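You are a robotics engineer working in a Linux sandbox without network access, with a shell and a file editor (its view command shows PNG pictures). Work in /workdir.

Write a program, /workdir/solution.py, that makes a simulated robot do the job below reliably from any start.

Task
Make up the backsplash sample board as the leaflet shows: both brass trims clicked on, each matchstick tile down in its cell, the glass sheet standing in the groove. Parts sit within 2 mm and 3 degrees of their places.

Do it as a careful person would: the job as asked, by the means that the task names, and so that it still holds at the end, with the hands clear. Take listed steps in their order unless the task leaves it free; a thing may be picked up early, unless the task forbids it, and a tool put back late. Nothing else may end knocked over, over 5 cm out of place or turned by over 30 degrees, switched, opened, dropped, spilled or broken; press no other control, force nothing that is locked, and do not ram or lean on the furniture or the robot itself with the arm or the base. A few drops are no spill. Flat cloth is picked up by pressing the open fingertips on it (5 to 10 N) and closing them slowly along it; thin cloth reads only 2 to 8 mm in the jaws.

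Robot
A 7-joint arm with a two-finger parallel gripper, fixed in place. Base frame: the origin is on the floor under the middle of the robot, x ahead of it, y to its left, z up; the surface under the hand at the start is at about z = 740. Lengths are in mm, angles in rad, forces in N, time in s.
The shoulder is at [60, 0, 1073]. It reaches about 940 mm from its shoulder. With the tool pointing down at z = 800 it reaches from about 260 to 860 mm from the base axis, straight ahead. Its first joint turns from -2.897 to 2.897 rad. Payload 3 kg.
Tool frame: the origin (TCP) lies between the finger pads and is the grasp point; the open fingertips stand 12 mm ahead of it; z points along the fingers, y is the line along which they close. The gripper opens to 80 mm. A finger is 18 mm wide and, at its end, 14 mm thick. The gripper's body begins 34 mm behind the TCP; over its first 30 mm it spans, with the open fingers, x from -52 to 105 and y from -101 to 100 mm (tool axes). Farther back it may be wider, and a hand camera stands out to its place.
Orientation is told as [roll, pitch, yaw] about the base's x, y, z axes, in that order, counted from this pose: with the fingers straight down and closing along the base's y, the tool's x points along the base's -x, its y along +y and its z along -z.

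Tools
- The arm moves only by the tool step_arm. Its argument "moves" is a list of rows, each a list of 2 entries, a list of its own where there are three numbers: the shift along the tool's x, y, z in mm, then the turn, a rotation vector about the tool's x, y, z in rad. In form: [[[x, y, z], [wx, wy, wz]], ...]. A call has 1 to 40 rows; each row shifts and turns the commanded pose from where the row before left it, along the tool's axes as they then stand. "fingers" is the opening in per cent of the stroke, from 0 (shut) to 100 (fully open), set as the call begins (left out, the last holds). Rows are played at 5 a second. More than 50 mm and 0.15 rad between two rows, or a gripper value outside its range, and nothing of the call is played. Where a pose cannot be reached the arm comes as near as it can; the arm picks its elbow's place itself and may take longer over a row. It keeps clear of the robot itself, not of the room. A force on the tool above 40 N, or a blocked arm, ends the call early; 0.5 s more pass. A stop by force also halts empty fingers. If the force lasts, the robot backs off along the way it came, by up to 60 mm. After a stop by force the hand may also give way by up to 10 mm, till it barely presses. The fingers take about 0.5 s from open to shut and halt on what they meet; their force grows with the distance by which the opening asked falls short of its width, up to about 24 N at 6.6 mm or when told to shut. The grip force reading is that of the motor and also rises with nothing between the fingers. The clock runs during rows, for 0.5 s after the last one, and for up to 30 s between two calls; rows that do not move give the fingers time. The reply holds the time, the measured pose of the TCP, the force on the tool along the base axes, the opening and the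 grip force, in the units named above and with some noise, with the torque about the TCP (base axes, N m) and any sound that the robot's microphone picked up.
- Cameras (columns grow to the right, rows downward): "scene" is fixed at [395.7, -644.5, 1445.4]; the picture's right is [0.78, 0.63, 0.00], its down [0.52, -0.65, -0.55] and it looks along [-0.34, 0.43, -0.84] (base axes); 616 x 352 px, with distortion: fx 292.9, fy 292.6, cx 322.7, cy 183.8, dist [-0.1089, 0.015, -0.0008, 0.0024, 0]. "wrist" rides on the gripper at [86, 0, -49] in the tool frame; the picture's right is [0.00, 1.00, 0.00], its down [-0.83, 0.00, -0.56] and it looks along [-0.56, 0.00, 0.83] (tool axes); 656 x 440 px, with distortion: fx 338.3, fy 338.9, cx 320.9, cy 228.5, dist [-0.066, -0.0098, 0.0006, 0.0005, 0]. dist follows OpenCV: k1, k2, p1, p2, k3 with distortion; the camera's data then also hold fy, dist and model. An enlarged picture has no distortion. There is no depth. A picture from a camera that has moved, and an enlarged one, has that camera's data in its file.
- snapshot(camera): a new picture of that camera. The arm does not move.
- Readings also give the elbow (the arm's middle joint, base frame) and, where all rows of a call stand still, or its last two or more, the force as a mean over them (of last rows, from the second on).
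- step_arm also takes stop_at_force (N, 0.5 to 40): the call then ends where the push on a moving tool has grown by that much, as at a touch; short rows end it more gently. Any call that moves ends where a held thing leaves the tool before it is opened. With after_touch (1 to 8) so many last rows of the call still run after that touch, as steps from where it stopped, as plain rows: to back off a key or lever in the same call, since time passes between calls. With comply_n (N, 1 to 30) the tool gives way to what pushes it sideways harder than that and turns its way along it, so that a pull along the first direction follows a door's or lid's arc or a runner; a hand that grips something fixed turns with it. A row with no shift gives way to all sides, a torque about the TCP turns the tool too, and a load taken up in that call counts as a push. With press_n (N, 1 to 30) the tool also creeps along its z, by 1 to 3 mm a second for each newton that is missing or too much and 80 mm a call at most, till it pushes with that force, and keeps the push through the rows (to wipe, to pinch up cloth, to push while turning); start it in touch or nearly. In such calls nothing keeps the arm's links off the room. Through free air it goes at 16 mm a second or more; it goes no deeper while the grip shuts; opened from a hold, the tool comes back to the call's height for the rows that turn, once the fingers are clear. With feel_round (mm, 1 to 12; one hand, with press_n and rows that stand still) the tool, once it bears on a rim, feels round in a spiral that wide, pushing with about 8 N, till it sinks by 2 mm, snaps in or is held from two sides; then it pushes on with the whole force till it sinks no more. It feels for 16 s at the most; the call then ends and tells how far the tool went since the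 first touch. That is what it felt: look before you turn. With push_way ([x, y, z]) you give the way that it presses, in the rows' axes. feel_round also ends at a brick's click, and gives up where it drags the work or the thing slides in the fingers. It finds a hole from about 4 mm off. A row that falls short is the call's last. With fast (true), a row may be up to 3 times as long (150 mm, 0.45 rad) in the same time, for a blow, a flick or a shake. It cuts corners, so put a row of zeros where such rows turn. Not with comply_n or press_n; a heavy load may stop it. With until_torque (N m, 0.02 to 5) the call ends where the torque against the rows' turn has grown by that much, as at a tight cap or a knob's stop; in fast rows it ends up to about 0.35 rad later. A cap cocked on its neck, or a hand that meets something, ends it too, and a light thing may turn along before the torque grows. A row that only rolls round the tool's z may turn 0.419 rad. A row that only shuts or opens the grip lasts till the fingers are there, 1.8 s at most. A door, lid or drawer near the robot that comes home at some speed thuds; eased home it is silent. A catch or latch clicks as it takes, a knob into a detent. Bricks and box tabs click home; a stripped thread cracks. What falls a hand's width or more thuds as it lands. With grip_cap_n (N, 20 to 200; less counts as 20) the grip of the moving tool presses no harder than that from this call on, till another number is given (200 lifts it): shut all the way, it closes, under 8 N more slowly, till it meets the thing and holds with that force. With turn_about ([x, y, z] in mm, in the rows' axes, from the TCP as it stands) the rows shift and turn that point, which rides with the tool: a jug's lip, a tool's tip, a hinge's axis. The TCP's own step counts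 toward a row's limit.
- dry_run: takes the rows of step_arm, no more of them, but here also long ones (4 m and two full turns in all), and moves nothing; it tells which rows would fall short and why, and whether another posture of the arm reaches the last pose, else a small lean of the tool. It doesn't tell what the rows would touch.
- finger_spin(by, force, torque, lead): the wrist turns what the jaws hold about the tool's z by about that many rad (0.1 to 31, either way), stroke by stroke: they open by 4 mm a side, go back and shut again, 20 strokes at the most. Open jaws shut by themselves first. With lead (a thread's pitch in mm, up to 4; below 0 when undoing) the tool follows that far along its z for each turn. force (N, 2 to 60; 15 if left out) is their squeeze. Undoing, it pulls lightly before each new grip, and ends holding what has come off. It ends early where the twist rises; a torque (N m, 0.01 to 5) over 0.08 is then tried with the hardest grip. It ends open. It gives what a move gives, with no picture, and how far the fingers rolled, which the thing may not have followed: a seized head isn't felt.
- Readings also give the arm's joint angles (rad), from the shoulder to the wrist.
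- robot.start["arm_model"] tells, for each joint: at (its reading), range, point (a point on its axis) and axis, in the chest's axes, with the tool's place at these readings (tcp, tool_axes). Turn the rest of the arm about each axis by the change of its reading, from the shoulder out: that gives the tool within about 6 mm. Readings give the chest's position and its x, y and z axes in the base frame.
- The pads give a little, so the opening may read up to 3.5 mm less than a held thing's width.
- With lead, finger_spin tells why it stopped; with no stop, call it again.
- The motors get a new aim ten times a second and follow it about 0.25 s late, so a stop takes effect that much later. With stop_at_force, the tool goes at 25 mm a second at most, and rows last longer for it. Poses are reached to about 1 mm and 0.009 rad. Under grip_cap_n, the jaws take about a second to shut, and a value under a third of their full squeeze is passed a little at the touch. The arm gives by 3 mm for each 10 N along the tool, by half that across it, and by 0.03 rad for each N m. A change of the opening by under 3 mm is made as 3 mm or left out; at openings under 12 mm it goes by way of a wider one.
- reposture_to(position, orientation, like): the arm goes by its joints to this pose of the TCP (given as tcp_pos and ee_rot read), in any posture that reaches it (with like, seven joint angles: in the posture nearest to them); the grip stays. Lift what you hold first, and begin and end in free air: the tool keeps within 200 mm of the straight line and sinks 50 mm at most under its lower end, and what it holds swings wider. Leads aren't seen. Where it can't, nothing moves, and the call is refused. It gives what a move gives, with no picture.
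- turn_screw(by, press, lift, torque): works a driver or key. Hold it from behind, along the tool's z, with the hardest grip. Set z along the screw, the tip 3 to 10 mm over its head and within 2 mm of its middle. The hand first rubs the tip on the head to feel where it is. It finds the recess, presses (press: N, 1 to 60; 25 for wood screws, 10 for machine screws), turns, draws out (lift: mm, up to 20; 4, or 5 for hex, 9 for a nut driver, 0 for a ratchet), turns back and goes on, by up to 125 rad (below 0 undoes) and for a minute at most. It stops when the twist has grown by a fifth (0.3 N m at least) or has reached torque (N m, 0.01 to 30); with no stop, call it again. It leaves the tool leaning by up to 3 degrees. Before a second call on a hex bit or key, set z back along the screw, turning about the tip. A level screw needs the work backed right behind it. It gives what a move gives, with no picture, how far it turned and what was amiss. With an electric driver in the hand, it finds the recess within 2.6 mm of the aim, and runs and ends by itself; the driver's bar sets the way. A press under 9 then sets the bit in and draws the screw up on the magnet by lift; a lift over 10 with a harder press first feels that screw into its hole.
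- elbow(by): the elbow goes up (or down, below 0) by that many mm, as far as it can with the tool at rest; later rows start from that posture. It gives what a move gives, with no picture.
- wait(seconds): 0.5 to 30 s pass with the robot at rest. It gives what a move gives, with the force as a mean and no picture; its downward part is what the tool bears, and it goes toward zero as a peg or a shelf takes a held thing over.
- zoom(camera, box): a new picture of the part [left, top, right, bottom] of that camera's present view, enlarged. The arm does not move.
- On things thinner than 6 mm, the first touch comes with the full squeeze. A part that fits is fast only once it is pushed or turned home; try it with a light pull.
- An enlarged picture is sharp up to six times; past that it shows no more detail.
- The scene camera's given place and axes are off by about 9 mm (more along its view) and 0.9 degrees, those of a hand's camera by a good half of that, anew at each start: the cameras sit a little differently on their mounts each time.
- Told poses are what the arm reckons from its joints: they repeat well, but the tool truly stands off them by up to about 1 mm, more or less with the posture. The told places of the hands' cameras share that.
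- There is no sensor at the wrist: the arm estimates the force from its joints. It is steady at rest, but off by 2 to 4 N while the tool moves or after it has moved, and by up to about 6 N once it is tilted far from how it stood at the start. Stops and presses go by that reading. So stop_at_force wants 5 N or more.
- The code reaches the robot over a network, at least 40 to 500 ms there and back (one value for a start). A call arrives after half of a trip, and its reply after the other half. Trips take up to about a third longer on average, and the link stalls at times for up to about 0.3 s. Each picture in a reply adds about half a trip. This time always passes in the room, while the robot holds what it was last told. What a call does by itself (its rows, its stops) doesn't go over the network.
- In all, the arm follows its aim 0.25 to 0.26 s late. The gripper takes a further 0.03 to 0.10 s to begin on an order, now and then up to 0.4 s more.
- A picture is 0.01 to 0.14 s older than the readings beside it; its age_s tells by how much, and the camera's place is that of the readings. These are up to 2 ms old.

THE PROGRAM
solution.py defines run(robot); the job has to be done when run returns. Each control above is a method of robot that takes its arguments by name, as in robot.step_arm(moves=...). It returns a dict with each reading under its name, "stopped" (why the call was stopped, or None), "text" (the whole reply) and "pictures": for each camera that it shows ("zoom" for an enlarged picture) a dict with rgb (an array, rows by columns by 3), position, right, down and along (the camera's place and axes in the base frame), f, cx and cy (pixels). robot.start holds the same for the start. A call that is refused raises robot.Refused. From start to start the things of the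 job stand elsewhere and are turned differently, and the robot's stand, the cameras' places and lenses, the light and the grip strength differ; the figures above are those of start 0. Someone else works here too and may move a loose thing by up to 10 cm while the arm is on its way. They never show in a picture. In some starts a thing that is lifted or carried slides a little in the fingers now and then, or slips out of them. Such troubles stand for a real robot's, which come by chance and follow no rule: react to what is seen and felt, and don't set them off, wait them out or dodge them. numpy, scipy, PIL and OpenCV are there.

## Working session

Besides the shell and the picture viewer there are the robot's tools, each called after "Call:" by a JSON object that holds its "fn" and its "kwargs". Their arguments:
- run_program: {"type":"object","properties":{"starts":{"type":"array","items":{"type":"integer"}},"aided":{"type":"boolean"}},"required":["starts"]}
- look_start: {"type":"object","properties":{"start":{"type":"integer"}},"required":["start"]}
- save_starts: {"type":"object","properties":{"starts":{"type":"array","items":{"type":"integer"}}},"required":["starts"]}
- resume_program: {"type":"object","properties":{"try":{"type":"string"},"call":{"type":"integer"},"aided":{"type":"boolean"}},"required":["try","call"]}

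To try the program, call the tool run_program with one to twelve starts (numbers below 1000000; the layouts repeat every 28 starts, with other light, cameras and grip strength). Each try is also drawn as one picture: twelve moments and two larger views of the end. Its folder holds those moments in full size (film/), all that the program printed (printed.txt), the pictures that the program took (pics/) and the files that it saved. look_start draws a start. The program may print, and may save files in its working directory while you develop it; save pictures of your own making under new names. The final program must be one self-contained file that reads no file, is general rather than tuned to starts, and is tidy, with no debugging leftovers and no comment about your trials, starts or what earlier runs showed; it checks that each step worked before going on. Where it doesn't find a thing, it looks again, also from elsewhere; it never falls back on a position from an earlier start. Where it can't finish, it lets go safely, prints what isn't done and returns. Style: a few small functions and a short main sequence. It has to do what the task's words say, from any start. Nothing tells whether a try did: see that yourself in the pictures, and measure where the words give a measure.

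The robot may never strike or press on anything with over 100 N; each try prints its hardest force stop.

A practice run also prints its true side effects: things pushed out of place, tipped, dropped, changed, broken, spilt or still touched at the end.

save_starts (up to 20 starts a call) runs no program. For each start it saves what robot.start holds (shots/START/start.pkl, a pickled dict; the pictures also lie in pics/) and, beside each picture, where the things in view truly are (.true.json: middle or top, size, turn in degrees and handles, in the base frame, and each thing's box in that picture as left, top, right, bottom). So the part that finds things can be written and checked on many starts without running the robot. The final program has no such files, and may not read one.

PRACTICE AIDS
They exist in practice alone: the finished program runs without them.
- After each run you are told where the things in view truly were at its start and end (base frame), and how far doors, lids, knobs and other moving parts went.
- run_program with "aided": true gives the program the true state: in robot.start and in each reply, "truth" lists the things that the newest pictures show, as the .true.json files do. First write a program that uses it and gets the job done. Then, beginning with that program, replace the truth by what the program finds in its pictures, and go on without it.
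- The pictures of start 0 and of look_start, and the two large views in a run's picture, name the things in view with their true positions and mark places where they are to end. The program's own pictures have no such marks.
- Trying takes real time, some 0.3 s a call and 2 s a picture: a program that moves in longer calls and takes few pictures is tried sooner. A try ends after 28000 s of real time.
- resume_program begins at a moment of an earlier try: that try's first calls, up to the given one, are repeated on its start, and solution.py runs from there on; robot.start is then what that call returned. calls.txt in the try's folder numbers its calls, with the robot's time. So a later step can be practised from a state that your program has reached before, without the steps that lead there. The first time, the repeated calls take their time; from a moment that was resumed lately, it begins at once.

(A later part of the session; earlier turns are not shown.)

```bash
cd /workdir && cat src/a_core.py src/b_look.py
```

```text
"""Make up the backsplash sample board: two brass trims, sixteen tiles and a glass sheet.

Lengths are in mm. A pose is a 4 x 4 matrix. The hand's frame has its origin at the TCP, z up
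along the fingers, y along their stroke and the camera on its -x side. The board's frame has its
origin in the middle of the cells' floor, x toward the groove and z up. A part's frame has its
origin in the part's middle, x along its length and z up.
"""
import itertools
from dataclasses import dataclass, replace

import cv2
import numpy as np
from scipy import ndimage
from scipy.optimize import least_squares
from scipy.spatial.transform import Rotation

# The leaflet's rows in its order, from the groove forward; each from left to right, with the
# tiles' lengths in cell units.
ROWS = (
    (("teal", 3), ("white", 2), ("blue", 3)),
    (("white", 4), ("grey", 4)),
    (("blue", 2), ("teal", 3), ("white", 3)),
    (("grey", 3), ("white", 3), ("teal", 2)),
    (("teal", 4), ("blue", 4)),
    (("white", 2), ("grey", 4), ("blue", 2)),
)

# The kit.
CELL_UNIT, ROW_PITCH, JOINT = 26.0, 19.0, 4.0
RIB_PROFILE, JOINT_PROFILE = np.array([[1.6, 0.0], [1.6, 2.1], [0.0, 5.4]]), np.array([[2.3, 9.7]])
CELL_FLOOR, FRAME_X, FRAME_SIZE = 21.0, 16.0, (174.0, 258.0, 20.0)
TILE_WIDTH, TILE_HEIGHT, ROUNDING = 15.0, 10.0, 0.9
TRIM_SIZE, TRIM_Y, TRIM_TOP, TRIM_SLOT = (115.6, 13.8, 12.0), 114.5, 11.8, 4.5
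GLASS_SIZE, GROOVE_X, RACK_FLOOR, RACK_SIZE = (200.0, 6.0, 90.0), 82.8, 8.0, (228.0, 58.0, 26.0)
LEAFLET_SLOPE = 1.8

# The robot.
SURFACE_Z = 740.0
SHOULDER = np.array([60.0, 0.0, 1073.0])
WRIST_HEIGHT, WRIST_OFFSET, NEAREST, FARTHEST = 207.0, 88.0, 215.0, 715.0
TOOL_AXES = np.diag([-1.0, 1.0, -1.0])
TIP, PAD_FRONT, PAD_GIVE, STROKE = 12.4, 8.8, 0.9, 80.0
RELEASE, RUB = 6.0, 1.2  # how far the fingers open to let go, and how far they press in to slide a part
CAMERA_MOUNT = np.array([[0, 0.8270, 0.5622, -85.9], [1, 0, 0, 0.1], [0, 0.5622, -0.8270, 49.35], [0, 0, 0, 1]])
WHOLE_PICTURE = (0, 0, 656, 440)


class Trouble(Exception):
    """A step could not be done."""


# ---------------------------------------------------------------- poses

def pose(x=0.0, y=0.0, z=0.0, yaw=0.0, pitch=0.0, roll=0.0):
    m = np.eye(4)
    m[:3, 3] = x, y, z
    if yaw or pitch or roll:
        m[:3, :3] = Rotation.from_euler("xyz", [roll, pitch, yaw]).as_matrix()
    return m


def twist(v):
    """The pose of a shift v[:3] and a rotation vector v[3:6]."""
    m = pose(*v[:3])
    m[:3, :3] = Rotation.from_rotvec(v[3:6]).as_matrix()
    return m


def untwist(m):
    return np.r_[m[:3, 3], Rotation.from_matrix(m[:3, :3]).as_rotvec()]


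def apply(m, points):
    return np.asarray(points, float) @ m[:3, :3].T + m[:3, 3]


def between(a, b):
    """Pose b as seen from pose a."""
    return np.linalg.solve(a, b)


def gap(a, b):
    """How far two poses are apart, a turn counted at a lever of 50 mm."""
    return np.linalg.norm(untwist(between(a, b)) * [1, 1, 1, 50, 50, 50])


def raised(m, height):
    return pose(z=height) @ m


def wrap(angle, middle=0.0, period=2 * np.pi):
    return (angle - middle + period / 2) % period - period / 2 + middle


def yaw_of(m):
    return np.arctan2(m[1, 0] - m[0, 1], m[0, 0] + m[1, 1])


def polar(m):
    """Distance and bearing of a pose from the shoulder's axis."""
    x, y = m[:2, 3] - SHOULDER[:2]
    return np.hypot(x, y), np.arctan2(y, x)


def at_polar(distance, bearing, z, yaw=0.0):
    return pose(SHOULDER[0], yaw=bearing) @ pose(distance, 0, z, yaw)


def wrist_turn(hand):
    """The hand's yaw against its bearing, on the branch that the last joint covers."""
    return wrap(yaw_of(hand) - polar(hand)[1], 0.7)


def wrist_place(hand):
    """The middle of the arm's wrist, which stands off the hand's axis toward the shoulder."""
    up = hand[:3, 2]
    flange = hand[:3, 3] + WRIST_HEIGHT * up
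    inward = SHOULDER - flange - up * (up @ (SHOULDER - flange))
    return flange + WRIST_OFFSET * inward / np.linalg.norm(inward)


def reachable(hand, spare=0.0):
    stretch = np.linalg.norm(wrist_place(hand) - SHOULDER)
    return NEAREST + spare < stretch < FARTHEST - spare and -1.9 < wrist_turn(hand) < 3.3


# ---------------------------------------------------------------- the arm

class Arm:
    """Keeps the commanded pose of the hand and turns goals into rows."""

    def __init__(self, robot):
        self.robot, self.reading, self.offset, self.snaps = robot, robot.start, np.zeros(3), 0
        self.aim = self.measured

    @property
    def told(self):
        roll, pitch, yaw = self.reading["ee_rot"]
        return pose(*self.reading["tcp_pos"], yaw, pitch, roll)

    @property
    def measured(self):
        return pose(*self.offset) @ self.told

    @property
    def width(self):
        return self.reading["width"]

    def agree_with(self, hand):
        """Count positions from here on as the camera does, which tells this pose for the hand."""
        shift = hand[:3, 3] - self.measured[:3, 3]
        self.offset, self.aim = self.offset + shift, pose(*shift) @ self.aim

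    def rows(self, path):
        steps = [untwist(between(a, b)).reshape(2, 3) @ TOOL_AXES for a, b in zip([self.aim] + path, path)]
        return np.round(steps, 6).tolist()

    def can_follow(self, path):
        path = path[::-1][::len(path) // 40 + 1][::-1]
        try:
            return "every row is in reach" in self.robot.dry_run(moves=self.rows(path))["text"]
        except self.robot.Refused:
            return False

    def follow(self, path, settle=0, **options):
        """Run through the poses; False if the arm was stopped or fell short on the way."""
        path = path + path[-1:] * settle
        for first in range(0, len(path), 40):
            leg = path[first:first + 40]
            try:
                self.reading = self.robot.step_arm(moves=self.rows(leg), **options)
            except self.robot.Refused as refusal:
                raise Trouble(f"a move was refused: {refusal}") from refusal
            self.snaps += "snap" in str(self.reading.get("heard"))
            if self.reading["stopped"] or gap(leg[-1], self.measured) > 12:
                poses = [m for a, b in zip([self.aim] + leg, leg) for m in line(a, b, 0.25)]
                nearest = min(poses, key=lambda m: gap(m, self.measured))
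                self.aim = nearest if gap(nearest, self.measured) < 2.5 else self.measured
                return False
            self.aim = leg[-1]
        return True

    def move(self, goal, step=20.0, **options):
        return self.follow(line(self.aim, goal, step), **options)

    def travel(self, path, **options):
        """Follow a path through free air."""
        if not self.follow(path, settle=1, **options):
            raise Trouble("the arm did not get where it was sent")
        self.aim = self.aim @ twist(0.3 * untwist(between(self.aim, self.measured)))

    def fingers(self, width):
        self.follow([self.aim], fingers=opening(width))

    def rise(self, height):
        self.move(raised(self.aim, height))

    def let_go(self):
        """Set down whatever is held, open the fingers and get clear."""
        if self.reading["grasp_force"] > 8 and self.width > 2:
            self.move(raised(self.aim, SURFACE_Z + TIP - self.aim[2, 3]), step=4, stop_at_force=6)
            self.fingers(self.width + RELEASE)
        self.rise(max(20.0, SURFACE_Z + 150 - self.aim[2, 3]))

    @property
    def twisted(self):
        return abs(self.reading["joint angles"][2]) > 1.0

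    def untwist_elbow(self):
        """Bring the elbow back into the upright plane through the hand, which has to be in free air."""
        _, lift, _, bend, _, tilt, _ = self.reading["joint angles"]
        like = [polar(self.aim)[1], lift, 0.0, bend, 0.0, tilt, -wrist_turn(self.aim)]
        try:
            self.reading = self.robot.reposture_to(position=list(self.reading["tcp_pos"]),
                                                   orientation=list(self.reading["ee_rot"]), like=like)
        except self.robot.Refused:
            LOG("REPOSTURE REFUSED")
            return
        LOG("reposture", self.reading["joint angles"], untwist(between(self.aim, self.measured)), self.reading["stopped"])
        self.aim = self.measured


def opening(width):
    return 100 * min(width, STROKE) / STROKE


def arc(a, b, height):
    """Poses that rise from a to the height, swing round the base and come down on b."""
    start, end = (raised(m, max(0.0, height - m[2, 3])) for m in (a, b))
    return line(a, start, 20) + [start] + swing(start, end) + [end] + line(end, b, 20)


def line(a, b, step):
    change = untwist(between(a, b))
    count = int(np.ceil(max(np.linalg.norm(change[:3]) / step, np.linalg.norm(change[3:]) / 0.13, 1e-9)))
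    return [a @ twist(change * k / count) for k in range(1, count + 1)]


def swing(a, b, fineness=1):
    """Poses from a to b along an arc round the base, the wrist turning the way its range allows."""
    def split(m):
        lean = between(at_polar(*polar(m), m[2, 3]), m @ pose(yaw=-wrist_turn(m)))
        return np.r_[polar(m), m[2, 3], wrist_turn(m), untwist(lean)[3:]]

    start, change = split(a), split(b) - split(a)
    length = np.linalg.norm(change[:3] * [1, max(polar(a)[0], polar(b)[0]), 1])
    turn = abs(change[1] + change[3]) + 0.9 * np.linalg.norm(change[[1, 4, 5]])
    count = int(np.ceil(max(length / 40, turn / 0.13, 1e-9))) * fineness
    values = [start + change * k / count for k in range(1, count + 1)]
    return [at_polar(*v[:3]) @ twist(np.r_[0, 0, 0, v[4:]]) @ pose(yaw=v[3]) for v in values]


# ---------------------------------------------------------------- pictures and edge fitting

def lattice(xs, ys, z=0.0):
    """A level grid of points: rows along xs, columns along ys."""
    return np.stack(np.meshgrid(xs, ys, [z], indexing="ij"), -1)[:, :, 0]


def told_place(picture):
    return np.vstack([np.column_stack([picture[k] for k in ("right", "down", "along", "position")]), [0, 0, 0, 1]])


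class View:
    """An enlarged picture of the wrist camera. The correction is that of the camera's told mount
    (six values) and focal length (one)."""

    def __init__(self, picture, correction, width=STROKE, mount=CAMERA_MOUNT):
        self.picture, self.correction, self.width = picture, correction, width
        self.rgb, self.told = picture["rgb"].astype(np.float32), told_place(picture)
        self.hand = self.told @ np.linalg.inv(mount)

    @property
    def camera(self):
        return self.told @ twist(self.correction)

    def project(self, points):
        seen = apply(np.linalg.inv(self.camera), points)
        focal = self.picture["f"] * (1 + self.correction[6])
        return focal * seen[..., :2] / np.maximum(seen[..., 2:], 1.0) + [self.picture["cx"], self.picture["cy"]]

    def sample(self, pixels):
        """Colours at the pixels, nan outside the picture."""
        grid = np.clip(pixels, -9, 9999).reshape(len(pixels), -1, 2).astype(np.float32)
        colours = cv2.remap(self.rgb, grid, None, cv2.INTER_LINEAR, borderValue=(np.nan,) * 3)
        return colours.reshape(pixels.shape[:-1] + (3,))

    def behind_fingers(self, points):
        """Which points the fingers or the palm may hide."""
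        eye = between(self.hand, self.camera)[:3, 3]
        rays = apply(np.linalg.inv(self.hand), points) - eye
        hit = eye + rays * (-PAD_FRONT - eye[0]) / np.maximum(rays[..., :1], 1e-6)
        rise, side = hit[..., 2] + TIP, np.abs(hit[..., 1]) - self.width / 2
        return (rise > 0) & (side > -0.2 * self.width / 2) & (side < 16 + np.maximum(rise - 17, 0)) | (rise > 31)

    def plan(self, plane, xs, ys):
        """The picture laid flat on a plane: rows along xs, columns along ys, nan where unseen."""
        points = apply(plane, lattice(xs, ys))
        colours = self.sample(self.project(points))
        colours[self.behind_fingers(points)] = np.nan
        return colours


def edge(start, end, count, contrast=0):
    """Samples on an edge: place, direction, and 1 if it is brighter on its right, 0 if unknown."""
    start, end = np.asarray(start, float), np.asarray(end, float)
    direction = (end - start) / np.linalg.norm(end - start)
    return np.c_[np.linspace(start, end, count), np.tile(np.r_[direction, contrast], (count, 1))]


def box_edges(size, eye, creases):
    """The outline of a box with rounded corners as it shows from the eye, with or without its creases."""
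    half, found = np.asarray(size) / 2, []
    for axis, signs in itertools.product(range(3), itertools.product((1, -1), repeat=2)):
        corner, way = np.insert(signs, axis, 0), np.eye(3)[axis]
        faces = np.sum(corner * eye > half)
        if faces == 1 or faces == 2 and creases:
            core = corner * (half - ROUNDING)
            out = np.cross(way, eye - core) if faces == 1 else corner
            middle = core + ROUNDING * out * np.sign(out @ corner) / np.linalg.norm(out)
            reach = way * (half[axis] - min(2.5, half[axis] / 2))
            found.append(edge(middle - reach, middle + reach, 12 if half[axis] > 15 else 2 if axis == 2 else 8))
    return np.vstack(found)


class EdgeScan:
    """The picture's contrast across each sample of a model's edges."""

    def __init__(self, view, edges, at, reach):
        self.view, self.at = view, at
        points = apply(at, edges[:, :3])
        pixels = view.project(points)
        along = view.project(apply(at, edges[:, :3] + edges[:, 3:6])) - pixels
        along /= np.linalg.norm(along, axis=1, keepdims=True) + 1e-9
        normals = along[:, ::-1] * [-1, 1]
        scales = view.picture["f"] / np.linalg.norm(points - view.camera[:3, 3], axis=1)
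        self.steps = np.arange(-reach, reach + 0.01, 0.1)
        across = pixels[:, None] + self.steps[:, None] * (scales[:, None] * normals)[:, None]
        strips = np.mean([view.sample(across + k * along[:, None]) for k in (-2, -1, 0, 1, 2)], axis=0)
        blur = max(2.0, 9.0 / np.median(scales))
        slopes = ndimage.gaussian_filter1d(np.sqrt(strips), blur, axis=1, order=1) * blur * 2.5
        signed = np.maximum(edges[:, 6:] * slopes.sum(2) / np.sqrt(3), 0)
        contrast = np.where(edges[:, 6:] == 0, np.linalg.norm(slopes, axis=2), signed)
        keep = np.isfinite(contrast[:, len(self.steps) // 2])
        self.contrast, self.points = np.nan_to_num(contrast[keep]), edges[keep, :3]
        self.pixels, self.normals = pixels[keep], (normals / scales[:, None])[keep]

    def shifts(self, at):
        """How far each sample moves across its edge, in mm, with the model at another pose."""
        return np.sum((self.view.project(apply(at, self.points)) - self.pixels) * self.normals, axis=1)

    def gradient(self, motions):
        return np.column_stack([self.shifts(self.at @ twist(m)) for m in motions])

    def search(self, motions, reach):
        """The pose, of a grid of them along three motions, with most contrast under its edges."""
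        values = np.linspace(-reach, reach, 21)
        grid = np.array(list(itertools.product(values, repeat=3)))
        strength = ndimage.gaussian_filter1d(self.contrast / (self.contrast + 2.0), max(1.0, reach / 2), axis=1)
        index = np.rint((grid @ self.gradient(motions).T - self.steps[0]) * 10).astype(int)
        scores = strength[np.arange(len(strength)), np.clip(index, 0, len(self.steps) - 1)].sum(1)
        return self.at @ twist(grid[np.argmax(scores)] @ motions)

    def peaks(self, window):
        """For each sample, where the nearest clear edge lies and whether there is one."""
        c = self.contrast
        tops = np.zeros_like(c)
        tops[:, 1:-1] = c[:, 1:-1] * ((c[:, 1:-1] > c[:, :-2]) & (c[:, 1:-1] >= c[:, 2:]))
        tops *= (tops > 0.35) * (np.abs(self.steps) <= window) / (1 + (self.steps / window * 2) ** 2)
        return self.steps[np.argmax(tops, axis=1)], tops.max(1) > 0


def motions(names, lever):
    """Unit motions by name (x, y, z, and roll, pitch, yaw as r, p, w): 1 mm at the lever's end."""
    return np.diag([1, 1, 1] + [1 / lever] * 3)[["xyzrpw".index(n) for n in names]]


def align(view, outline, at, lever, reach=0.0, search="xyw", refine="xyw", windows=(1.2, 0.7)):
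    """Fit a model to the picture. outline(eye) gives its edges. Returns the pose and the share of
    the edges that the picture bears out."""
    def scan(span):
        return EdgeScan(view, outline(between(at, view.camera)[:3, 3]), at, span)

    if len(scan(1.0).points) < 12:
        return at, 0.0
    while reach >= 2.0:
        at = scan(2.2 * reach).search(motions(search, lever), reach)
        reach /= 3
    for window in windows:
        edges, free = scan(window + 2.0), motions(refine, lever)
        offsets, found = edges.peaks(window)
        gradient = edges.gradient(free)[found]
        fit = least_squares(lambda v: np.r_[gradient @ v - offsets[found], 0.15 * v], np.zeros(len(free)),
                            loss="cauchy", f_scale=window / 4)
        at = at @ twist(fit.x @ free)
    return at, support(view, outline, at)


def support(view, outline, at, tolerance=0.6):
    """The share of a model's edges that the picture shows within the tolerance, or within a pixel."""
    eye = between(at, view.camera)[:3, 3]
    edges = EdgeScan(view, outline(eye), at, 3.0)
    tolerance = max(tolerance, np.linalg.norm(eye) / view.picture["f"])
    return edges.peaks(tolerance)[1].mean() if len(edges.points) >= 12 else 0.0


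# ---------------------------------------------------------------- the board and the camera

def cells():
    """Colour, middle (x, y) and length of each tile's cell, in the leaflet's order."""
    for index, row in enumerate(ROWS):
        left = 4 * CELL_UNIT
        for colour, units in row:
            length = units * CELL_UNIT
            yield colour, np.array([(2.5 - index) * ROW_PITCH, left - length / 2]), length
            left -= length


def cell_edges(eye, middle, length, filled):
    """The outline of an empty cell's dark floor between its white ribs, or of the top of its tile."""
    found, profile = [], JOINT_PROFILE if filled else RIB_PROFILE
    for out in np.array([[1, 0], [0, 1], [-1, 0], [0, -1]]):
        way = np.array([-out[1], out[0]])
        half = np.array([ROW_PITCH, length]) / 2
        distances = np.abs(out) @ half - profile[:, 0]
        eye_out = (eye[:2] - middle) @ out
        inmost = np.argmin((distances - eye_out) / (eye[2] - profile[:, 1]))
        centre, z = middle + out * distances[inmost], profile[inmost, 1]
        reach = np.abs(way) @ half - 7.5
        found.append(edge([*(centre - way * reach), z], [*(centre + way * reach), z], 4 if out[1] else 6, not filled))
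    return np.vstack(found)


def grid_edges(eye, filled=()):
    return np.vstack([cell_edges(eye, middle, length, k in filled) for k, (_, middle, length) in enumerate(cells())])


def log_colours(colours):
    """Log brightness, blueness and greenness."""
    r, g, b = np.moveaxis(np.log(colours + 8.0), -1, 0)
    return np.stack([(r + g + b) / 3, b - r, g - 0.7 * r - 0.3 * b], axis=-1)


def rectangles(mask, xs, ys):
    """Pose, length, width and filled share of the rectangle round each patch of a plan's mask."""
    step = xs[1] - xs[0]
    for contour in cv2.findContours(mask.astype(np.uint8), cv2.RETR_EXTERNAL, cv2.CHAIN_APPROX_NONE)[0]:
        (x, y), (a, b), angle = cv2.minAreaRect(contour[:, :, ::-1].copy())
        yaw = wrap(np.radians(angle + 90 * (b > a)), 0, np.pi)
        filled = cv2.contourArea(contour) / max(a * b, 1)
        yield pose(xs[0] + x * step, ys[0] + y * step, 0, yaw), (max(a, b) + 1) * step, (min(a, b) + 1) * step, filled


def spot_board(view):
    """Rough poses for the board: patches of its grid's size that lack the colour of wood."""
    xs, ys = np.arange(100.0, 1000, 2), np.arange(-800.0, 800, 2)
    blueness = log_colours(view.plan(pose(z=SURFACE_Z + CELL_FLOOR), xs, ys))[..., 1]
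    for level in (-0.4, -0.3, -0.5, -0.2, -0.6):
        mask = cv2.morphologyEx((blueness > level).astype(np.uint8), cv2.MORPH_OPEN, np.ones((11, 11)))
        for at, length, width, filled in rectangles(mask, xs, ys):
            if 195 < length < 250 and 102 < width < 135 and filled > 0.8:
                yield pose(*at[:2, 3], SURFACE_Z + CELL_FLOOR, wrap(yaw_of(at) + np.pi / 2, polar(at)[1], np.pi))


def facing(target, distance, pitch=0.0):
    """The hand's pose that puts the target in the middle of the picture, the hand turned like it."""
    hand = target @ pose(pitch=pitch)
    return hand @ pose(*-apply(CAMERA_MOUNT, [0, 0, distance]))


def fit_board(view, guess, filled=(), refine="xyzrpw"):
    """The board's pose in one view, and the share of its grid that the view bears out."""
    best = guess, 0.0
    for across, along in itertools.product((0, -ROW_PITCH, ROW_PITCH), (0, -14, 14)):
        if best[1] < 0.85:
            fit = align(view, lambda eye: grid_edges(eye, filled), guess @ pose(across, along), 100, 9,
                        refine=refine, windows=(8, 6, 4, 2, 1.2, 0.7))
            best = max(best, fit, key=lambda f: f[1])
    return best


def solve_camera(views, boards):
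    """Set the camera's correction to what agrees best with all views, and give the board's pose."""
    scans = [EdgeScan(v, grid_edges(between(b, v.camera)[:3, 3]), b, 3.0) for v, b in zip(views, boards)]
    peaks = [scan.peaks(0.8) for scan in scans]
    level = pose(*boards[0][:2, 3], SURFACE_Z + CELL_FLOOR, yaw_of(boards[0]))

    def board_at(values):
        return level @ pose(values[7], values[8], 0, 0.01 * values[9])

    def misfit(values):
        views[0].correction[:] = values[:7] * [1, 1, 1, 0.003, 0.003, 0.003, 0.002]
        errors = [(scan.shifts(board_at(values)) - offsets)[found] for scan, (offsets, found) in zip(scans, peaks)]
        return np.concatenate(errors + [0.05 * values[:6], 0.5 * values[6:7]])

    values = least_squares(misfit, np.zeros(10), loss="soft_l1", f_scale=0.3).x
    if np.median(np.abs(misfit(values))) > 0.4:
        raise Trouble("the views of the board do not agree")
    return board_at(values)


class Camera:
    """The wrist camera: takes views and knows how its true mount differs from the told one."""

    def __init__(self, arm):
        self.arm, self.correction, self.mount, self.poses = arm, np.zeros(7), CAMERA_MOUNT, []

    def learn_mount(self, picture):
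        """Work out the told mount from the told poses so far; those of the hand share a small level offset."""
        self.poses.append((self.arm.told, between(self.arm.told, told_place(picture))))
        hands, mounts = np.moveaxis(self.poses, 1, 0)
        terms = np.vstack([np.c_[np.eye(3), hand[:2, :3].T] for hand in hands] + [0.2 * np.eye(5)[3:]])
        place = np.linalg.lstsq(terms, np.r_[mounts[:, :3, 3].ravel(), 0, 0], rcond=None)[0][:3]
        self.mount = twist(np.r_[place, Rotation.from_matrix(mounts[:, :3, :3]).mean().as_rotvec()])

    def look(self, points=None):
        """A picture of the whole field, or of the part of it that holds the points."""
        box = WHOLE_PICTURE
        if points is not None:
            whole = View(self.arm.robot.start["pictures"]["wrist"], self.correction)
            whole.told = self.arm.measured @ self.mount
            pixels = whole.project(points)
            low = np.clip(pixels.min(0), 0, np.subtract(box[2:], 110))
            box = np.r_[low, np.clip(pixels.max(0), low + 110, box[2:])].round().tolist()
        picture = self.arm.robot.zoom(camera="wrist", box=list(box))["pictures"]["zoom"]
        self.learn_mount(picture)
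        view = View(picture, self.correction, self.arm.width, self.mount)
        self.arm.agree_with(view.hand)
        return view


def corners(at, size):
    return apply(at, np.array(list(itertools.product((-0.5, 0.5), repeat=3))) * size)


def overlook(distance, bearing, yaw=np.pi, height=430.0):
    """The hand's pose for a picture of the table from above."""
    hand = at_polar(distance, bearing, SURFACE_Z + height, yaw) @ pose(pitch=0.5)
    return hand @ pose(*-CAMERA_MOUNT[:3, 3])


def find_board(arm, camera):
    """Look over the table till the board's grid shows."""
    for distance, bearing in itertools.product((500, 380), (0.0, -0.7, 0.7)):
        arm.travel(arc(arm.aim, overlook(distance, bearing, 0.0), SURFACE_Z + 250), fingers=100)
        for guess in spot_board(camera.look()):
            arm.travel(arc(arm.aim, facing(guess, 260), 0))
            board, share = fit_board(camera.look(corners(guess, (190, 280, 0))), guess)
            if share > 0.75:
                return pose(*board[:2, 3], guess[2, 3], yaw_of(board))
    raise Trouble("the board was not found")


def calibrate(arm, camera):
    """Find the board and, from views of it all round, the camera's true mount."""
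    board = find_board(arm, camera)
    views, boards = [], []
    for distance, yaw in ((220, 0.0), (220, -1.3), (360, -1.2), (360, 1.57), (220, 1.57), (240, 2.8)):
        arm.travel(arc(arm.aim, facing(board @ pose(yaw=yaw), distance), 0))
        view = camera.look(corners(board, (160, 250, 0)))
        fitted, share = fit_board(view, board)
        LOG("cal", share, fitted[:3, 3])
        if share > 0.75:
            views.append(view)
            boards.append(fitted)
    if len(views) < 4:
        raise Trouble("the board did not show clearly")
    return solve_camera(views, boards)


def survey(arm, camera, board, attempt=0):
    """Views from above that cover the table round the board; each attempt takes them from other places."""
    nearer, aside = ((0, 0.0), (70, 0.2), (-30, -0.2), (130, 0.0))[attempt % 4]
    stations = [(480, turn) for turn in (-0.75, 0.0, 0.75)] + [(720, turn) for turn in (0.66, 0.22, -0.22, -0.66)]
    for distance, turn in stations:
        hand = overlook(distance - nearer, polar(board)[1] + turn + aside)
        arm.travel(arc(arm.aim, hand, SURFACE_Z + 320), fingers=100)
        yield camera.look()
        if arm.twisted and distance < 500:
            arm.untwist_elbow()
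```

```bash
cd /workdir && cat src/c_see.py src/d_bench.py
```

```text
# ---------------------------------------------------------------- finding the parts

@dataclass(eq=False)
class Part:
    """A tile (by its colour), a trim or the glass, and where it is or has to go."""
    kind: str
    size: tuple
    at: np.ndarray
    share: float = 0.0
    upset: bool = False

    def outline(self, eye):
        edges = box_edges(self.size, eye, creases=self.kind in ("glass", "brass"))
        return edges[edges[:, 2] > -20]

    def like(self, other):
        return self.kind == other.kind and self.size[0] == other.size[0]

    def fitted(self, view, reach, **options):
        """The part as the view shows it, within reach of where it was."""
        at, share = align(view, self.outline, self.at, self.size[0] / 2, reach, **options)
        return replace(self, at=at, share=share)

    def lying(self, on_side):
        """The part lying flat or on its side, on the same ground."""
        width, height = sorted(self.size[1:], reverse=not on_side)
        at = raised(self.at, (height - self.size[2]) / 2)
        return replace(self, size=(self.size[0], width, height), at=at, upset=on_side)

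    def become(self, other):
        self.size, self.at, self.upset = other.size, other.at, other.upset

    @property
    def clear(self):
        return self.share > {"brass": 0.35, "glass": 0.75}.get(self.kind, 0.55)

    @property
    def on_table(self):
        return self.at[2, 3] < SURFACE_Z + 12


def tile_size(units):
    return units * CELL_UNIT - JOINT, TILE_WIDTH, TILE_HEIGHT


KIT = {(colour, tile_size(units)[0]) for row in ROWS for colour, units in row} | {("brass", TRIM_SIZE[0])}


def top_points(size, inset):
    """A grid of points on a box's top."""
    xs, ys = (np.linspace(inset - s / 2, s / 2 - inset, n) for s, n in zip(size, (12, 3)))
    return lattice(xs, ys, size[2] / 2).reshape(-1, 3)


def side_points(size, eye, distance):
    """Points beside each of a box's four sides that it does not hide from the eye."""
    half, sides = np.asarray(size) / 2, []
    for out in np.array([[1, 0, 0], [-1, 0, 0], [0, 1, 0], [0, -1, 0]]):
        middle = out * (half + distance) + [0, 0, -half[2] if out @ eye > np.abs(out) @ half else half[2]]
        reach = 0.7 * half * np.cross(out, [0, 0, 1])
        sides.append(np.linspace(middle - reach, middle + reach, 9))
    return np.array(sides)


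def stand_out(colours, step):
    """How each point of a plan differs in log colour from its surroundings."""
    features = log_colours(cv2.GaussianBlur(colours, (0, 0), 1.0))
    features -= np.nanmedian(features[::8, ::8], axis=(0, 1))
    gains = np.array([40, 150, 400])
    coded = np.clip(np.nan_to_num(features) * gains + 128, 0, 255).astype(np.uint8)
    return features - (cv2.medianBlur(coded, int(35 / step) * 2 + 1) - 128.0) / gains


def kind_of(colour, wood):
    """What a thing is, by its log colour and that of the wood round it."""
    bright, blue, green = colour - wood
    if green > 0.25:
        return "teal"
    if colour[1] - 2.5 * green > 0.22:
        return "blue"
    if blue > 0.25:
        return "white" if bright + colour[0] > 5.32 else "grey"
    return "brass" if green > 0.03 else None


def colour_at(view, points):
    """The median log colour over the last axis of points; nan if any of them is out of sight."""
    colours = log_colours(view.sample(view.project(points)))
    colours[view.behind_fingers(points)] = np.nan
    return np.median(colours, axis=-2)


def top_colour(view, part):
    return colour_at(view, apply(part.at, top_points(part.size, 4.0)))


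def identify(view, part):
    """What a box that was fitted to the view is; None unless it stands out on all four sides."""
    eye = between(part.at, view.camera)[:3, 3]
    top = top_colour(view, part)
    sides = colour_at(view, apply(part.at, side_points(part.size, eye, 5.0)))
    contrasts = np.linalg.norm((top - sides) * [0.2, 1, 3], axis=1)
    if contrasts.min() > max(0.15, 0.4 * np.median(contrasts)):
        return kind_of(top, np.median(sides, axis=0))


def locate(view, part, reach):
    """A tile or a trim fitted to the view, whether it lies flat or on its side."""
    flat = part.lying(False).fitted(view, reach)
    if flat.share < 0.8:
        tipped = part.lying(True).fitted(view, reach)
        if tipped.share > max(0.8, flat.share + 0.15):
            return tipped
    return flat


def confirm(view, part):
    """The part, if the view shows it on the table about where it was."""
    seen = locate(view, part, 6.0)
    return seen if seen.clear and seen.on_table and identify(view, seen) == part.kind else None


def shows_slot(view, trim):
    """Whether a trim's top has the sharp steps of the slot that belongs underneath."""
    xs, ys = np.linspace(-46, 46, 47), TRIM_SLOT * np.array([-3, -2, -1, 0, 1, 2, 3]) / 3
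    colours = np.log(view.plan(raised(trim.at, trim.size[2] / 2), xs, ys) + 8)
    steps = np.linalg.norm(np.diff(colours, 3, axis=1)[:, [0, -1]], axis=2)
    return np.mean(steps.min(1) > 0.3) > 0.5


def see_glass(view, glass):
    """The glass fitted to the view, whether it stands upright or leans."""
    half = GLASS_SIZE[2] / 2
    starts = [glass.at @ pose(z=-half, roll=lean) @ pose(z=half) for lean in (0, -0.06, 0.06)]
    fits = [replace(glass, at=at).fitted(view, 0.0, refine="xyzrpw", windows=(3, 2, 1.2, 0.7))
            for at in starts + [glass.fitted(view, 6.0).at]]
    return max(fits, key=lambda fit: fit.share)


def spot_parts(view):
    """The tiles and trims that lie on the table in a view from above."""
    eye = view.camera[:3, 3]
    step = (eye[2] - SURFACE_Z) / 340
    xs, ys = (middle + step * np.arange(-360, 360) for middle in eye[:2])
    difference = stand_out(view.plan(pose(z=SURFACE_Z + 6), xs, ys), step)
    guesses, found = [], []
    for channel, level in ((1, 0.3), (1, 0.15), (1, 0.7), (2, 0.35), (2, 0.06), (2, 0.035)):
        mask = (difference[..., channel] > level).astype(np.uint8)
        mask = cv2.morphologyEx(mask, cv2.MORPH_OPEN, cv2.getStructuringElement(cv2.MORPH_ELLIPSE, (5, 5)))
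        for at, length, width, filled in rectangles(mask, xs, ys):
            if 38 < length < 135 and 8 < width < 32 and filled > 0.6:
                size = TRIM_SIZE if level < 0.1 else tile_size(int(np.clip(round(length / CELL_UNIT), 2, 4)))
                at = raised(at, SURFACE_Z + size[2] / 2)
                if abs(length - size[0] - 3) < 16 and not any(g.size == size and gap(g.at, at) < 3 for g in guesses):
                    guesses.append(Part("brass" if size == TRIM_SIZE else "tile", size, at))
    for part in (locate(view, guess, 4.0) for guess in guesses):
        part.kind = identify(view, part)
        if (part.kind, part.size[0]) in KIT and part.clear:
            found.append(part)
    return best_of(found)


def covers(at, size, margin, points):
    """Which of the points lie over or under a box."""
    return np.all(np.abs(apply(np.linalg.inv(at), points)[..., :2]) < np.array(size[:2]) / 2 + margin, axis=-1)


def spot_by_colour(view, plane, part, colour, known):
    """How well, and at which pose, a patch on the board is like the part's top, the known parts aside."""
    xs, ys, taps = np.arange(-130.0, 160), np.arange(-190.0, 190), np.arange(-66.0, 67)
    points, kernel, eye = apply(plane, lattice(xs, ys)), lattice(taps, taps), view.camera[:3, 3]
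    colours = np.nan_to_num(log_colours(view.plan(plane, xs, ys)), nan=-9.0)
    likeness = np.exp(-10 * np.sum((np.tanh(colours / 0.4) - np.tanh(colour / 0.4))[..., 1:] ** 2, axis=2))
    if part.kind in ("white", "grey"):
        likeness *= (colours[..., 0] > 4.8) == (part.kind == "white")
    for other in known:
        on_top = eye + (points - eye) * (other.at[2, 3] + other.size[2] / 2 - eye[2]) / (plane[2, 3] - eye[2])
        likeness[covers(other.at, other.size, 2.0, on_top)] *= 0.3
    allowed = covers(plane @ pose(FRAME_X), FRAME_SIZE, 12.0, points) & steep(view, points)
    best = 0.0, plane
    for yaw in np.arange(0, np.pi, np.pi / 60):
        core, body, halo = (covers(pose(yaw=yaw), part.size, margin, kernel) for margin in (-1.5, 1.5, 6.0))
        scores = allowed * cv2.filter2D(likeness, -1, core / core.sum() - (halo & ~body) / (halo & ~body).sum())
        row, column = np.unravel_index(np.argmax(scores), scores.shape)
        best = max(best, (scores[row, column], plane @ pose(xs[row], ys[column], 0, yaw)), key=lambda b: b[0])
    return best


def overlap(a, b):
    return np.all(np.abs(between(a.at, b.at)[:2, 3]) < (a.size[0] / 2, 8))


def best_of(parts):
    """Of parts that claim the same place, the one that the pictures bear out best."""
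    def merit(part):
        return part.share + part.size[0] / 200 + sum(part.like(p) and overlap(part, p) for p in parts) / 10

    kept = []
    for part in sorted(parts, key=merit, reverse=True):
        if not any(overlap(other, part) for other in kept):
            kept.append(part)
    return kept


def seen_twice(parts):
    """Those that two views show in the same spot, which a picture on the leaflet is not."""
    return [a for a in best_of(parts) if sum(a.like(b) and np.linalg.norm((a.at - b.at)[:2, 3]) < 4 for b in parts) > 1]


def steep(view, points):
    rays = points - view.camera[:3, 3]
    return np.linalg.norm(rays[..., :2], axis=-1) < -0.4 * rays[..., 2]


def in_sight(view, part):
    """Whether the view looks steeply down on the part's place, with nothing of the hand before it."""
    return steep(view, part.at[:3, 3]) and np.isfinite(colour_at(view, corners(part.at, np.add(part.size, 20)))).all()


# ---------------------------------------------------------------- the table and what is on it

def block(xs, ys, z, step):
    """A level grid of points over a rectangle."""
    axes = [np.linspace(low, high, int(np.ceil((high - low) / step)) + 1) for low, high in (xs, ys)]
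    return lattice(*axes, z).reshape(-1, 3)


def finger_points(width):
    """Points on the fingers' tips and flanks, with 2 mm to spare."""
    tiers = block((-11, 11), (0, 16), -TIP, 4), block((-11, 11), (0, 16), 2, 8), block((-13, 13), (0, 29), 20, 7)
    finger = np.vstack(tiers) + [0, width / 2, 0]
    return np.vstack([finger, finger * [1, -1, 1]])


def body_points(margin):
    """Points on the undersides of the hand's body, its camera and its flange."""
    tiers = ((-27, 27, 100, 34), (27, 52, 40, 45), (-106, -65, 25, 48), (-34, 34, 104, 70), (-110, 52, 40, 72),
             (-85, 85, 60, 103))
    return np.vstack([block((back - margin, front + margin), (-side - margin, side + margin), z - margin,
                            max(12, z / 4)) for back, front, side, z in tiers])


BODY, TIGHT_BODY = body_points(7.0), body_points(1.5)
SHUT_FINGERS, FINGERTIPS = finger_points(0) + [0, 0, 6], block((-9, 9), (-14, 14), -TIP, 2)
WRIST = np.vstack([block((-40, 40), (-40, 40), -75, 20), block((-75, 75), (-75, 75), -45, 20)])


def under(part, margin, lift=0.0):
    """Points on a part's underside and a margin round it."""
    x, y, z = np.array(part.size) / 2 + (margin, margin, -lift)
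    return apply(part.at, block((-x, x), (-y, y), -z, 5))


def wider_than(mask, count):
    return cv2.morphologyEx(mask.astype(np.uint8), cv2.MORPH_OPEN, np.ones((count, count))) > 0


def hull_of_largest(mask):
    contours = cv2.findContours(mask.astype(np.uint8), cv2.RETR_EXTERNAL, cv2.CHAIN_APPROX_SIMPLE)[0]
    return cv2.fillConvexPoly(np.zeros(mask.shape, np.uint8), cv2.convexHull(max(contours, key=cv2.contourArea)), 1) > 0


class Bench:
    """The parts on the table, and a map of how high things stand over it."""
    STEP = 2.0
    XS, YS = np.arange(-500, 560, STEP), np.arange(-800, 800, STEP)

    def __init__(self, board, views):
        self.board, self.ground = board, raised(board, -CELL_FLOOR)
        self.to_map = np.diag([1 / self.STEP] * 2 + [1, 1]) @ np.linalg.inv(self.ground @ pose(self.XS[0], self.YS[0]))
        self.fittings = [Part("frame", FRAME_SIZE, board @ pose(FRAME_X, 0, -11)),
                         Part("ribs", (117, 232, 10.8), board),
                         Part("groove", (29.5, 226, 34), board @ pose(GROOVE_X))]
        self.goals, self.loose, self.laid, self.colours = places(board), [], [], {}
        self.views, self.table, self.walls, self.clutter = views, None, None, None
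        self.find_obstacles(views)
        self.floor = np.nanmedian([top_colour(view, replace(cell, at=raised(cell.at, -TILE_HEIGHT)))
                                   for view in views for cell in self.goals[2:-1]], axis=0)
        self.find_glass(views)
        self.take_stock(views)

    def move_board(self, board):
        for part in self.fittings[:3] + self.goals:
            part.at = board @ between(self.board, part.at)
        self.board = board

    def plans(self, views, height):
        """The views' log colours on a plane, against those of the wood."""
        colours = np.array([v.plan(raised(self.ground, height), self.XS, self.YS) for v in views])
        features = log_colours(colours)
        features -= np.nanmedian(features[:, 150:330:5, 200:600:5], axis=(0, 1, 2))
        return features, colours

    def find_glass(self, views):
        """Note the glass and its rack, by the strip at the height of its top that is not wood in any view."""
        top = RACK_FLOOR + GLASS_SIZE[2]
        blueness = np.fmin.reduce(self.plans(views, top - 2)[0][..., 1])
        found = []
        for level in (0.2, 0.3, 0.4):
            for at, length, width, filled in rectangles(blueness > level, self.XS, self.YS):
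                if 185 < length < 225 and width < 30:
                    glass = Part("glass", GLASS_SIZE, self.ground @ raised(at, top - GLASS_SIZE[2] / 2))
                    found += [glass.fitted(view, 6.0) for view in views]
        if found:
            glass = max(found, key=lambda fit: sum(support(view, fit.outline, fit.at, 1.5) for view in views))
            self.fittings.append(Part("rack", RACK_SIZE, pose(*glass.at[:2, 3], SURFACE_Z + 13, yaw_of(glass.at))))
            self.loose.append(glass)

    def find_obstacles(self, views):
        """Mark the table's top and the lesser things on it. The leaflets lean back from their front
        edges, and other furniture may stand wherever the table ends away from the robot."""
        features, colours = self.plans(views, 0)
        features[colours[..., 0] > 245] = 0
        bright, blue, green = np.moveaxis(features, -1, 0)
        wooden = (bright > -0.45) & (blue < 0.35)
        self.table = hull_of_largest(wider_than(wooden.sum(0) > 0.6 * np.isfinite(bright).sum(0), 15))
        distance = np.linalg.norm((apply(self.ground, lattice(self.XS, self.YS)) - SHOULDER)[..., :2], axis=2)
        odd = (green - 0.3 * blue > 0.1) | (bright < -0.65)
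        clutter = (np.fmin.reduce(blue) > 0.22) | (odd.sum(0) > 0.6 * np.isfinite(bright).sum(0))
        clutter[self.outline_mask(self.fittings[0], 20.0)] = False
        for part in seen_twice([part for view in views for part in spot_parts(view)]):
            clutter[self.outline_mask(part, 9.0)] = False
        clutter = ndimage.binary_fill_holes(ndimage.binary_closing(clutter, iterations=3))
        wide = wider_than(clutter & (self.XS > 120)[:, None], 13)
        large = ndimage.binary_propagation(wider_than(wide, 31), mask=wide)
        large = ndimage.binary_dilation(large, np.ones((1, 17)))
        depth = np.cumsum(np.maximum.accumulate(large, axis=0), axis=0) * self.STEP
        self.walls = np.where(depth > 0, np.minimum(LEAFLET_SLOPE * depth + 5, 290), -5.0)
        self.walls[~ndimage.binary_dilation(self.table, iterations=10) & (distance > 620)] = 290
        self.clutter = wider_than(clutter, 4) | ~self.table

    def outline_mask(self, part, margin):
        mask = np.zeros((len(self.XS), len(self.YS)), np.uint8)
        outline = apply(self.to_map, corners(part.at, np.add(part.size, 2 * margin)))[:, 1::-1]
        cv2.fillConvexPoly(mask, cv2.convexHull(np.rint(outline).astype(np.int32)), 1)
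        return mask > 0

    def lookup(self, heights, points):
        """How far the points lie above what the map shows under them."""
        x, y, z = apply(self.to_map, points).T
        return z - heights[np.clip(np.rint(x), 0, len(self.XS) - 1).astype(int),
                           np.clip(np.rint(y), 0, len(self.YS) - 1).astype(int)]

    def heights(self, without=()):
        heights = np.maximum(self.walls, np.where(self.clutter, 18.0, -5.0))
        for part in self.fittings + self.laid + self.loose:
            if part not in without:
                mask = self.outline_mask(part, 4.0 if part.kind == "glass" else 0.0)
                heights[mask] = np.maximum(heights[mask], corners(part.at, part.size)[:, 2].max() - SURFACE_Z)
        return heights

    def on_free_table(self, part):
        return np.mean(self.lookup(np.where(self.table, self.walls, 99.0), under(part, 0.0)) > 0) > 0.7

    def spot_fallen(self, view, wanted, heights, seen):
        """A part like the wanted one that lies astray on the board, or None."""
        known = [part for part in self.laid + best_of(seen) if part.kind in (wanted.kind, "brass")]
        score, at = spot_by_colour(view, raised(self.board, 13), wanted, self.colours[wanted.kind], known)
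        points = under(replace(wanted, at=at), -3.0)
        lengthwise, clearance = apply(np.linalg.inv(at), points)[:, 0], self.lookup(heights, points)
        fall = np.mean([clearance[side * lengthwise > -3].min() for side in (1, -1)])
        rough = replace(wanted, at=raised(at, -fall))
        fit = locate(view, rough, 4.0)
        LOG("fallen?", score, between(self.board, fit.at)[:3, 3], fit.share, TRUTH(fit.at))
        if score < 0.36 or rough.on_table:
            return None
        return replace(fit if fit.clear else rough, share=0.6 + score / 3)

    def take_stock(self, views, wanted=None):
        """Replace what is known of the loose tiles and trims by what the views show. The wanted
        part is looked for on the board too, if its like has been in the hand."""
        small = [part for part in self.loose if part.kind != "glass"]
        heights, seen = self.heights(small), []
        heights[heights < 19] = 0
        for view in views:
            found = spot_parts(view) + [confirm(view, part) for part in small if in_sight(view, part)]
            seen += [part for part in found if part and self.on_free_table(part)
                     and self.lookup(heights, np.linspace(part.at[:3, 3], view.camera[:3, 3], 200)[:70]).min() > 0]
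        if wanted and wanted.kind in self.colours:
            seen += [part for part in (self.spot_fallen(view, wanted, heights, seen) for view in views) if part]
        seen = best_of(seen)
        for part in seen:
            self.clutter[self.outline_mask(part, 9.0)] = False
        gone = [part for part in small
                if any(in_sight(view, part) for view in views) or any(overlap(other, part) for other in seen)]
        self.loose = seen + [part for part in self.loose if part not in gone]

    def filled(self, view, goal):
        """Whether the view shows something other than the floor of an empty cell in the place."""
        bright, blue, _ = top_colour(view, goal) - self.floor
        return not (bright < 0.3 and abs(blue) < 0.08)

    def forget(self, part):
        self.loose = [other for other in self.loose if other is not part]

    def headroom(self, heights, hand, points, body=BODY):
        """How far the arm, with these points of the fingers or the load, is above everything."""
        points = np.vstack([apply(hand, np.vstack([body, points])), WRIST + wrist_place(hand)])
        return self.lookup(heights, points).min()

    def route(self, start, goal, points):
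        """A path over everything in the way, no higher than it needs to be."""
        heights = self.heights()
        for height in SURFACE_Z + np.array([70, 95, 130, 170, 230]):
            ends = [raised(m, max(0.0, height - m[2, 3])) for m in (start, goal)]
            if all(self.headroom(heights, m, points) > 10 for m in swing(*ends, fineness=3)):
                return arc(start, goal, height)
        return arc(start, goal, SURFACE_Z + 330)


def map_bench(arm, camera, board):
    """Survey the table till the glass, the tallest thing to keep clear of, is known."""
    for attempt in range(4):
        bench = Bench(board, list(survey(arm, camera, board, attempt)))
        if any(part.kind == "glass" for part in bench.loose):
            return bench
    raise Trouble("the glass sheet was not found")
```

```bash
cd /workdir && cat src/e_plan.py
```

```text
# ---------------------------------------------------------------- planning

def places(board):
    """The parts as they belong, in the leaflet's order."""
    trims = [Part("brass", TRIM_SIZE, board @ pose(0, y, TRIM_TOP - TRIM_SIZE[2] / 2)) for y in (TRIM_Y, -TRIM_Y)]
    tiles = [Part(colour, tile_size(length / CELL_UNIT), board @ pose(*middle, TILE_HEIGHT / 2, np.pi / 2))
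             for colour, middle, length in cells()]
    return trims + tiles + [Part("glass", GLASS_SIZE, board @ pose(GROOVE_X, 0, GLASS_SIZE[2] / 2, np.pi / 2))]


@dataclass
class Grip:
    """The hand's pose in a part's frame, the part's width between the fingers and their opening round it."""
    hand: np.ndarray
    span: float
    gape: float


def grips(part, depths=None):
    """The ways to hold a part, the best first: by its sides or, if it is short enough, by its ends."""
    length, width, height = part.size
    if part.kind == "glass":
        return [Grip(pose(0, 0, height / 2 + TIP - 38, yaw), width, width + 24) for yaw in (0, np.pi)]
    shifts = [shift for shift in (0, -8, 8, -16, 16, -26, 26) if abs(shift) < length / 2 - 15]
    found = []
    for depth in depths or ((7,) if part.on_table else (9, 7, 4)):
        z = height / 2 + TIP - depth
        found += [Grip(pose(0, 0, z, yaw) @ pose(shift), width, width + play)
                  for shift, play, yaw in itertools.product(shifts, (14, 7), (0, np.pi))]
        found += [Grip(pose(0, 0, z, yaw), length, min(length + play, STROKE))
                  for play, yaw in itertools.product((14, 6), (np.pi / 2, -np.pi / 2)) if length < STROKE - 4]
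    return found


def varied(choices, misses):
    """The choices, with others in front after each miss."""
    first = 5 * misses % max(len(choices), 1)
    return choices[first:] + choices[:first]


def set_downs(bench, heights, goal, grip, longest_fall):
    """Poses of the hand that let a part go over its place, the fingertips just above its neighbours.
    A trim may lean on its left edge, so that the hand clears the glass in its rack."""
    hinge = pose(0, goal.size[1] / 2, -goal.size[2] / 2)
    opened = finger_points(grip.span + RELEASE) + [0, 0, 4]
    for lean, turn in itertools.product((0, 0.25, 0.3, 0.36) if goal.kind == "brass" else (0,), (0, np.pi)):
        hand = goal.at @ hinge @ pose(roll=-lean) @ between(hinge, pose(yaw=turn)) @ grip.hand
        fall = max(0.0, 1.1 - bench.lookup(heights, apply(hand, finger_points(grip.span - 4))).min())
        hand = raised(hand, fall)
        if fall < longest_fall and reachable(hand) and bench.headroom(heights, hand, opened, TIGHT_BODY) > 0:
            yield hand


def useful_grips(bench, goal):
    heights = bench.heights()
    return [grip for grip in grips(goal, (7, 4)) if any(True for _ in set_downs(bench, heights, goal, grip, 12.5))]


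def free_grips(bench, heights, part, choices, spare=0.0):
    """Those of the grips for which there is room and reach where the part lies."""
    for grip in choices:
        hand = part.at @ grip.hand
        if reachable(hand, spare) and bench.headroom(heights, hand, finger_points(grip.gape)) > 0:
            yield grip


def layovers(bench, part, grip, choices):
    """Poses of the hand that lay the part on a clear spot, where one of the chosen grips is free."""
    heights, room = bench.heights([part]), 35.0 if part.upset else 14.0
    spots = [at_polar(distance, polar(bench.board)[1] + turn, SURFACE_Z + part.size[2] / 2, yaw) for distance, turn, yaw
             in itertools.product(range(300, 680, 25), np.arange(-0.9, 0.91, 0.06), np.arange(4) * np.pi / 2)]
    for spot in sorted(spots, key=lambda m: np.linalg.norm((m - part.at)[:2, 3])):
        moved = replace(part, at=spot)
        if (bench.lookup(heights, under(moved, room)).min() > 0
                and all(any(free_grips(bench, heights, moved, some, 20.0)) for some in ([grip], choices[:2]))):
            yield raised(spot @ grip.hand, 0.5)


def tipping_touches(part):
    """Ways to set the shut fingertips, leaning outward, on the left edge of a part."""
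    hand = pose(0, part.size[1] / 2 - 5.5, part.size[2] / 2 + 1.1, np.pi / 2, 0.2) @ pose(9, 0, TIP)
    return [Grip(hand @ pose(yaw=turn), 0, 0) for turn in (0, np.pi)]


def rolls(part):
    """Pairs of a touch and a track that roll a part to its left, onto its next face."""
    track = np.array([[1, -2.1], [4, -2.4], [7, -2.4], [10, -3.2], [13, -4.8], [15, -7], [20, -7]])
    return [(part.at @ touch.hand, track @ part.at[:3, 1:3].T) for touch in tipping_touches(part)]


def touches(part, alongs, acrosses=(0, -3, 3), tilts=(0.35, -0.35, 0.55, -0.55, 0.18, -0.18, 0.7, 0.8)):
    """Poses that set an edge or a corner of the shut fingertips on the part's top, the plainest first."""
    yaws = np.r_[yaw_of(part.at) + np.arange(4) * np.pi / 2, polar(part.at)[1] + np.arange(8, -5, -1) * np.pi / 8]
    for roll, x, y, tilt, yaw in itertools.product((0, 0.22, -0.22), alongs, acrosses, tilts, yaws):
        spot = pose(*apply(part.at, [x, y, part.size[2] / 2]), yaw, tilt, roll)
        yield spot @ pose(-9 * np.sign(tilt), 13 * np.sign(roll), TIP)


def can_touch(bench, heights, hand, body=TIGHT_BODY):
    return reachable(hand) and bench.headroom(heights, hand, SHUT_FINGERS, body) > 2


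def sweeps(bench, goal):
    """For each side of a place, the first and last pose of a push with the shut fingertips that
    passes just over the neighbours and squares a part that stands proud."""
    heights, (length, width, height) = bench.heights(), goal.size
    tips = [pose(half, 0, TIP, turn) for half, turn in ((9, 0), (9, np.pi), (14, np.pi / 2), (14, -np.pi / 2))]
    for turn, reach in ((0, length / 2), (np.pi, length / 2), (np.pi / 2, width / 2 - 2), (-np.pi / 2, width / 2 - 2)):
        side = goal.at @ pose(z=height / 2, yaw=turn)
        for run_up, lift, tilt, tip in itertools.product((26, 11, 7, 4), (1.2, 2.6), (0, -0.35, -0.55), tips):
            ends = [side @ pose(reach + out, 0, lift, pitch=tilt) @ tip for out in (run_up, 0)]
            if all(reachable(m) and bench.headroom(heights, m, FINGERTIPS, TIGHT_BODY) > 0.6
                   for m in ends[:1] + line(*ends, 9)):
                yield ends
                break


def slides(bench, heights, part, lanes):
    """Shifts of the part over the table, the shortest first, after which it can be gripped."""
    choices = [grip for grip in grips(part) if grip.gape > grip.span + 10 and abs(grip.hand[0, 3]) < 20]
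    footprint = under(part, 1.5, 1.0)
    turns = np.r_[yaw_of(part.at), yaw_of(bench.board)][:, None] + np.arange(24) * np.pi / 12
    ways = [np.array([np.cos(turn), np.sin(turn), 0]) for turn in turns.ravel()]
    streak = np.zeros(len(ways))
    for length in np.arange(8.0, 330, 8):
        for index, way in enumerate(ways):
            if streak[index] >= 0:
                moved = replace(part, at=pose(*way * length) @ part.at)
                if bench.lookup(lanes, footprint + way * length).min() < 0:
                    streak[index] = -1
                else:
                    streak[index] = (streak[index] + 1) * any(free_grips(bench, heights, moved, choices, 15.0))
                if streak[index] in (3, 6):
                    yield way * length


def escapes(bench, heights, part, lanes):
    """Short shifts of a cornered part, first those that leave the most ways to touch it."""
    footprint, hands = under(part, 1.5, 1.0), list(touches(part, [0], [0]))
    shifts = [45 * np.array([np.cos(turn), np.sin(turn), 0]) for turn in np.arange(24) * np.pi / 12]
    free = [s for s in shifts if all(bench.lookup(lanes, footprint + s * k / 6).min() >= 0 for k in range(1, 7))]
    return sorted(free, key=lambda shift: -sum(can_touch(bench, heights, pose(*shift) @ hand) for hand in hands))[:5]


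def drags(bench, part, misses):
    """Pairs of a touch and a track that bring the part toward where it can be gripped. Other loose
    parts are pushed aside, or only a piece of the way is gone, if there is nothing better."""
    heights, end = bench.heights([part]), part.size[0] / 2 - 8
    swept = bench.heights([other for other in bench.loose if other.kind != "glass"])
    kinds = (slides, 400), (slides, 60), (slides, 30), (escapes, 45), (slides, 15), (escapes, 15)
    for (shifts, piece), lanes, body in itertools.product(kinds, (heights, swept), (BODY, TIGHT_BODY)):
        hands = [hand for hand in touches(part, (0, -end, end)) if can_touch(bench, heights, hand, body)]
        hands = varied(hands[:60] + hands[60::len(hands) // 150 + 1], misses)
        for shift in shifts(bench, heights, part, lanes) if hands else ():
            length = min(piece, np.linalg.norm(shift))
            way = shift / np.linalg.norm(shift)
            steps = np.linspace(length, 0, int(length / 12) + 2)
            for hand in hands:
                if all(can_touch(bench, heights, pose(*way * step) @ hand, body) for step in steps):
                    yield hand, np.outer([0, min(length, 120)], way) - [0, 0, RUB]
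```

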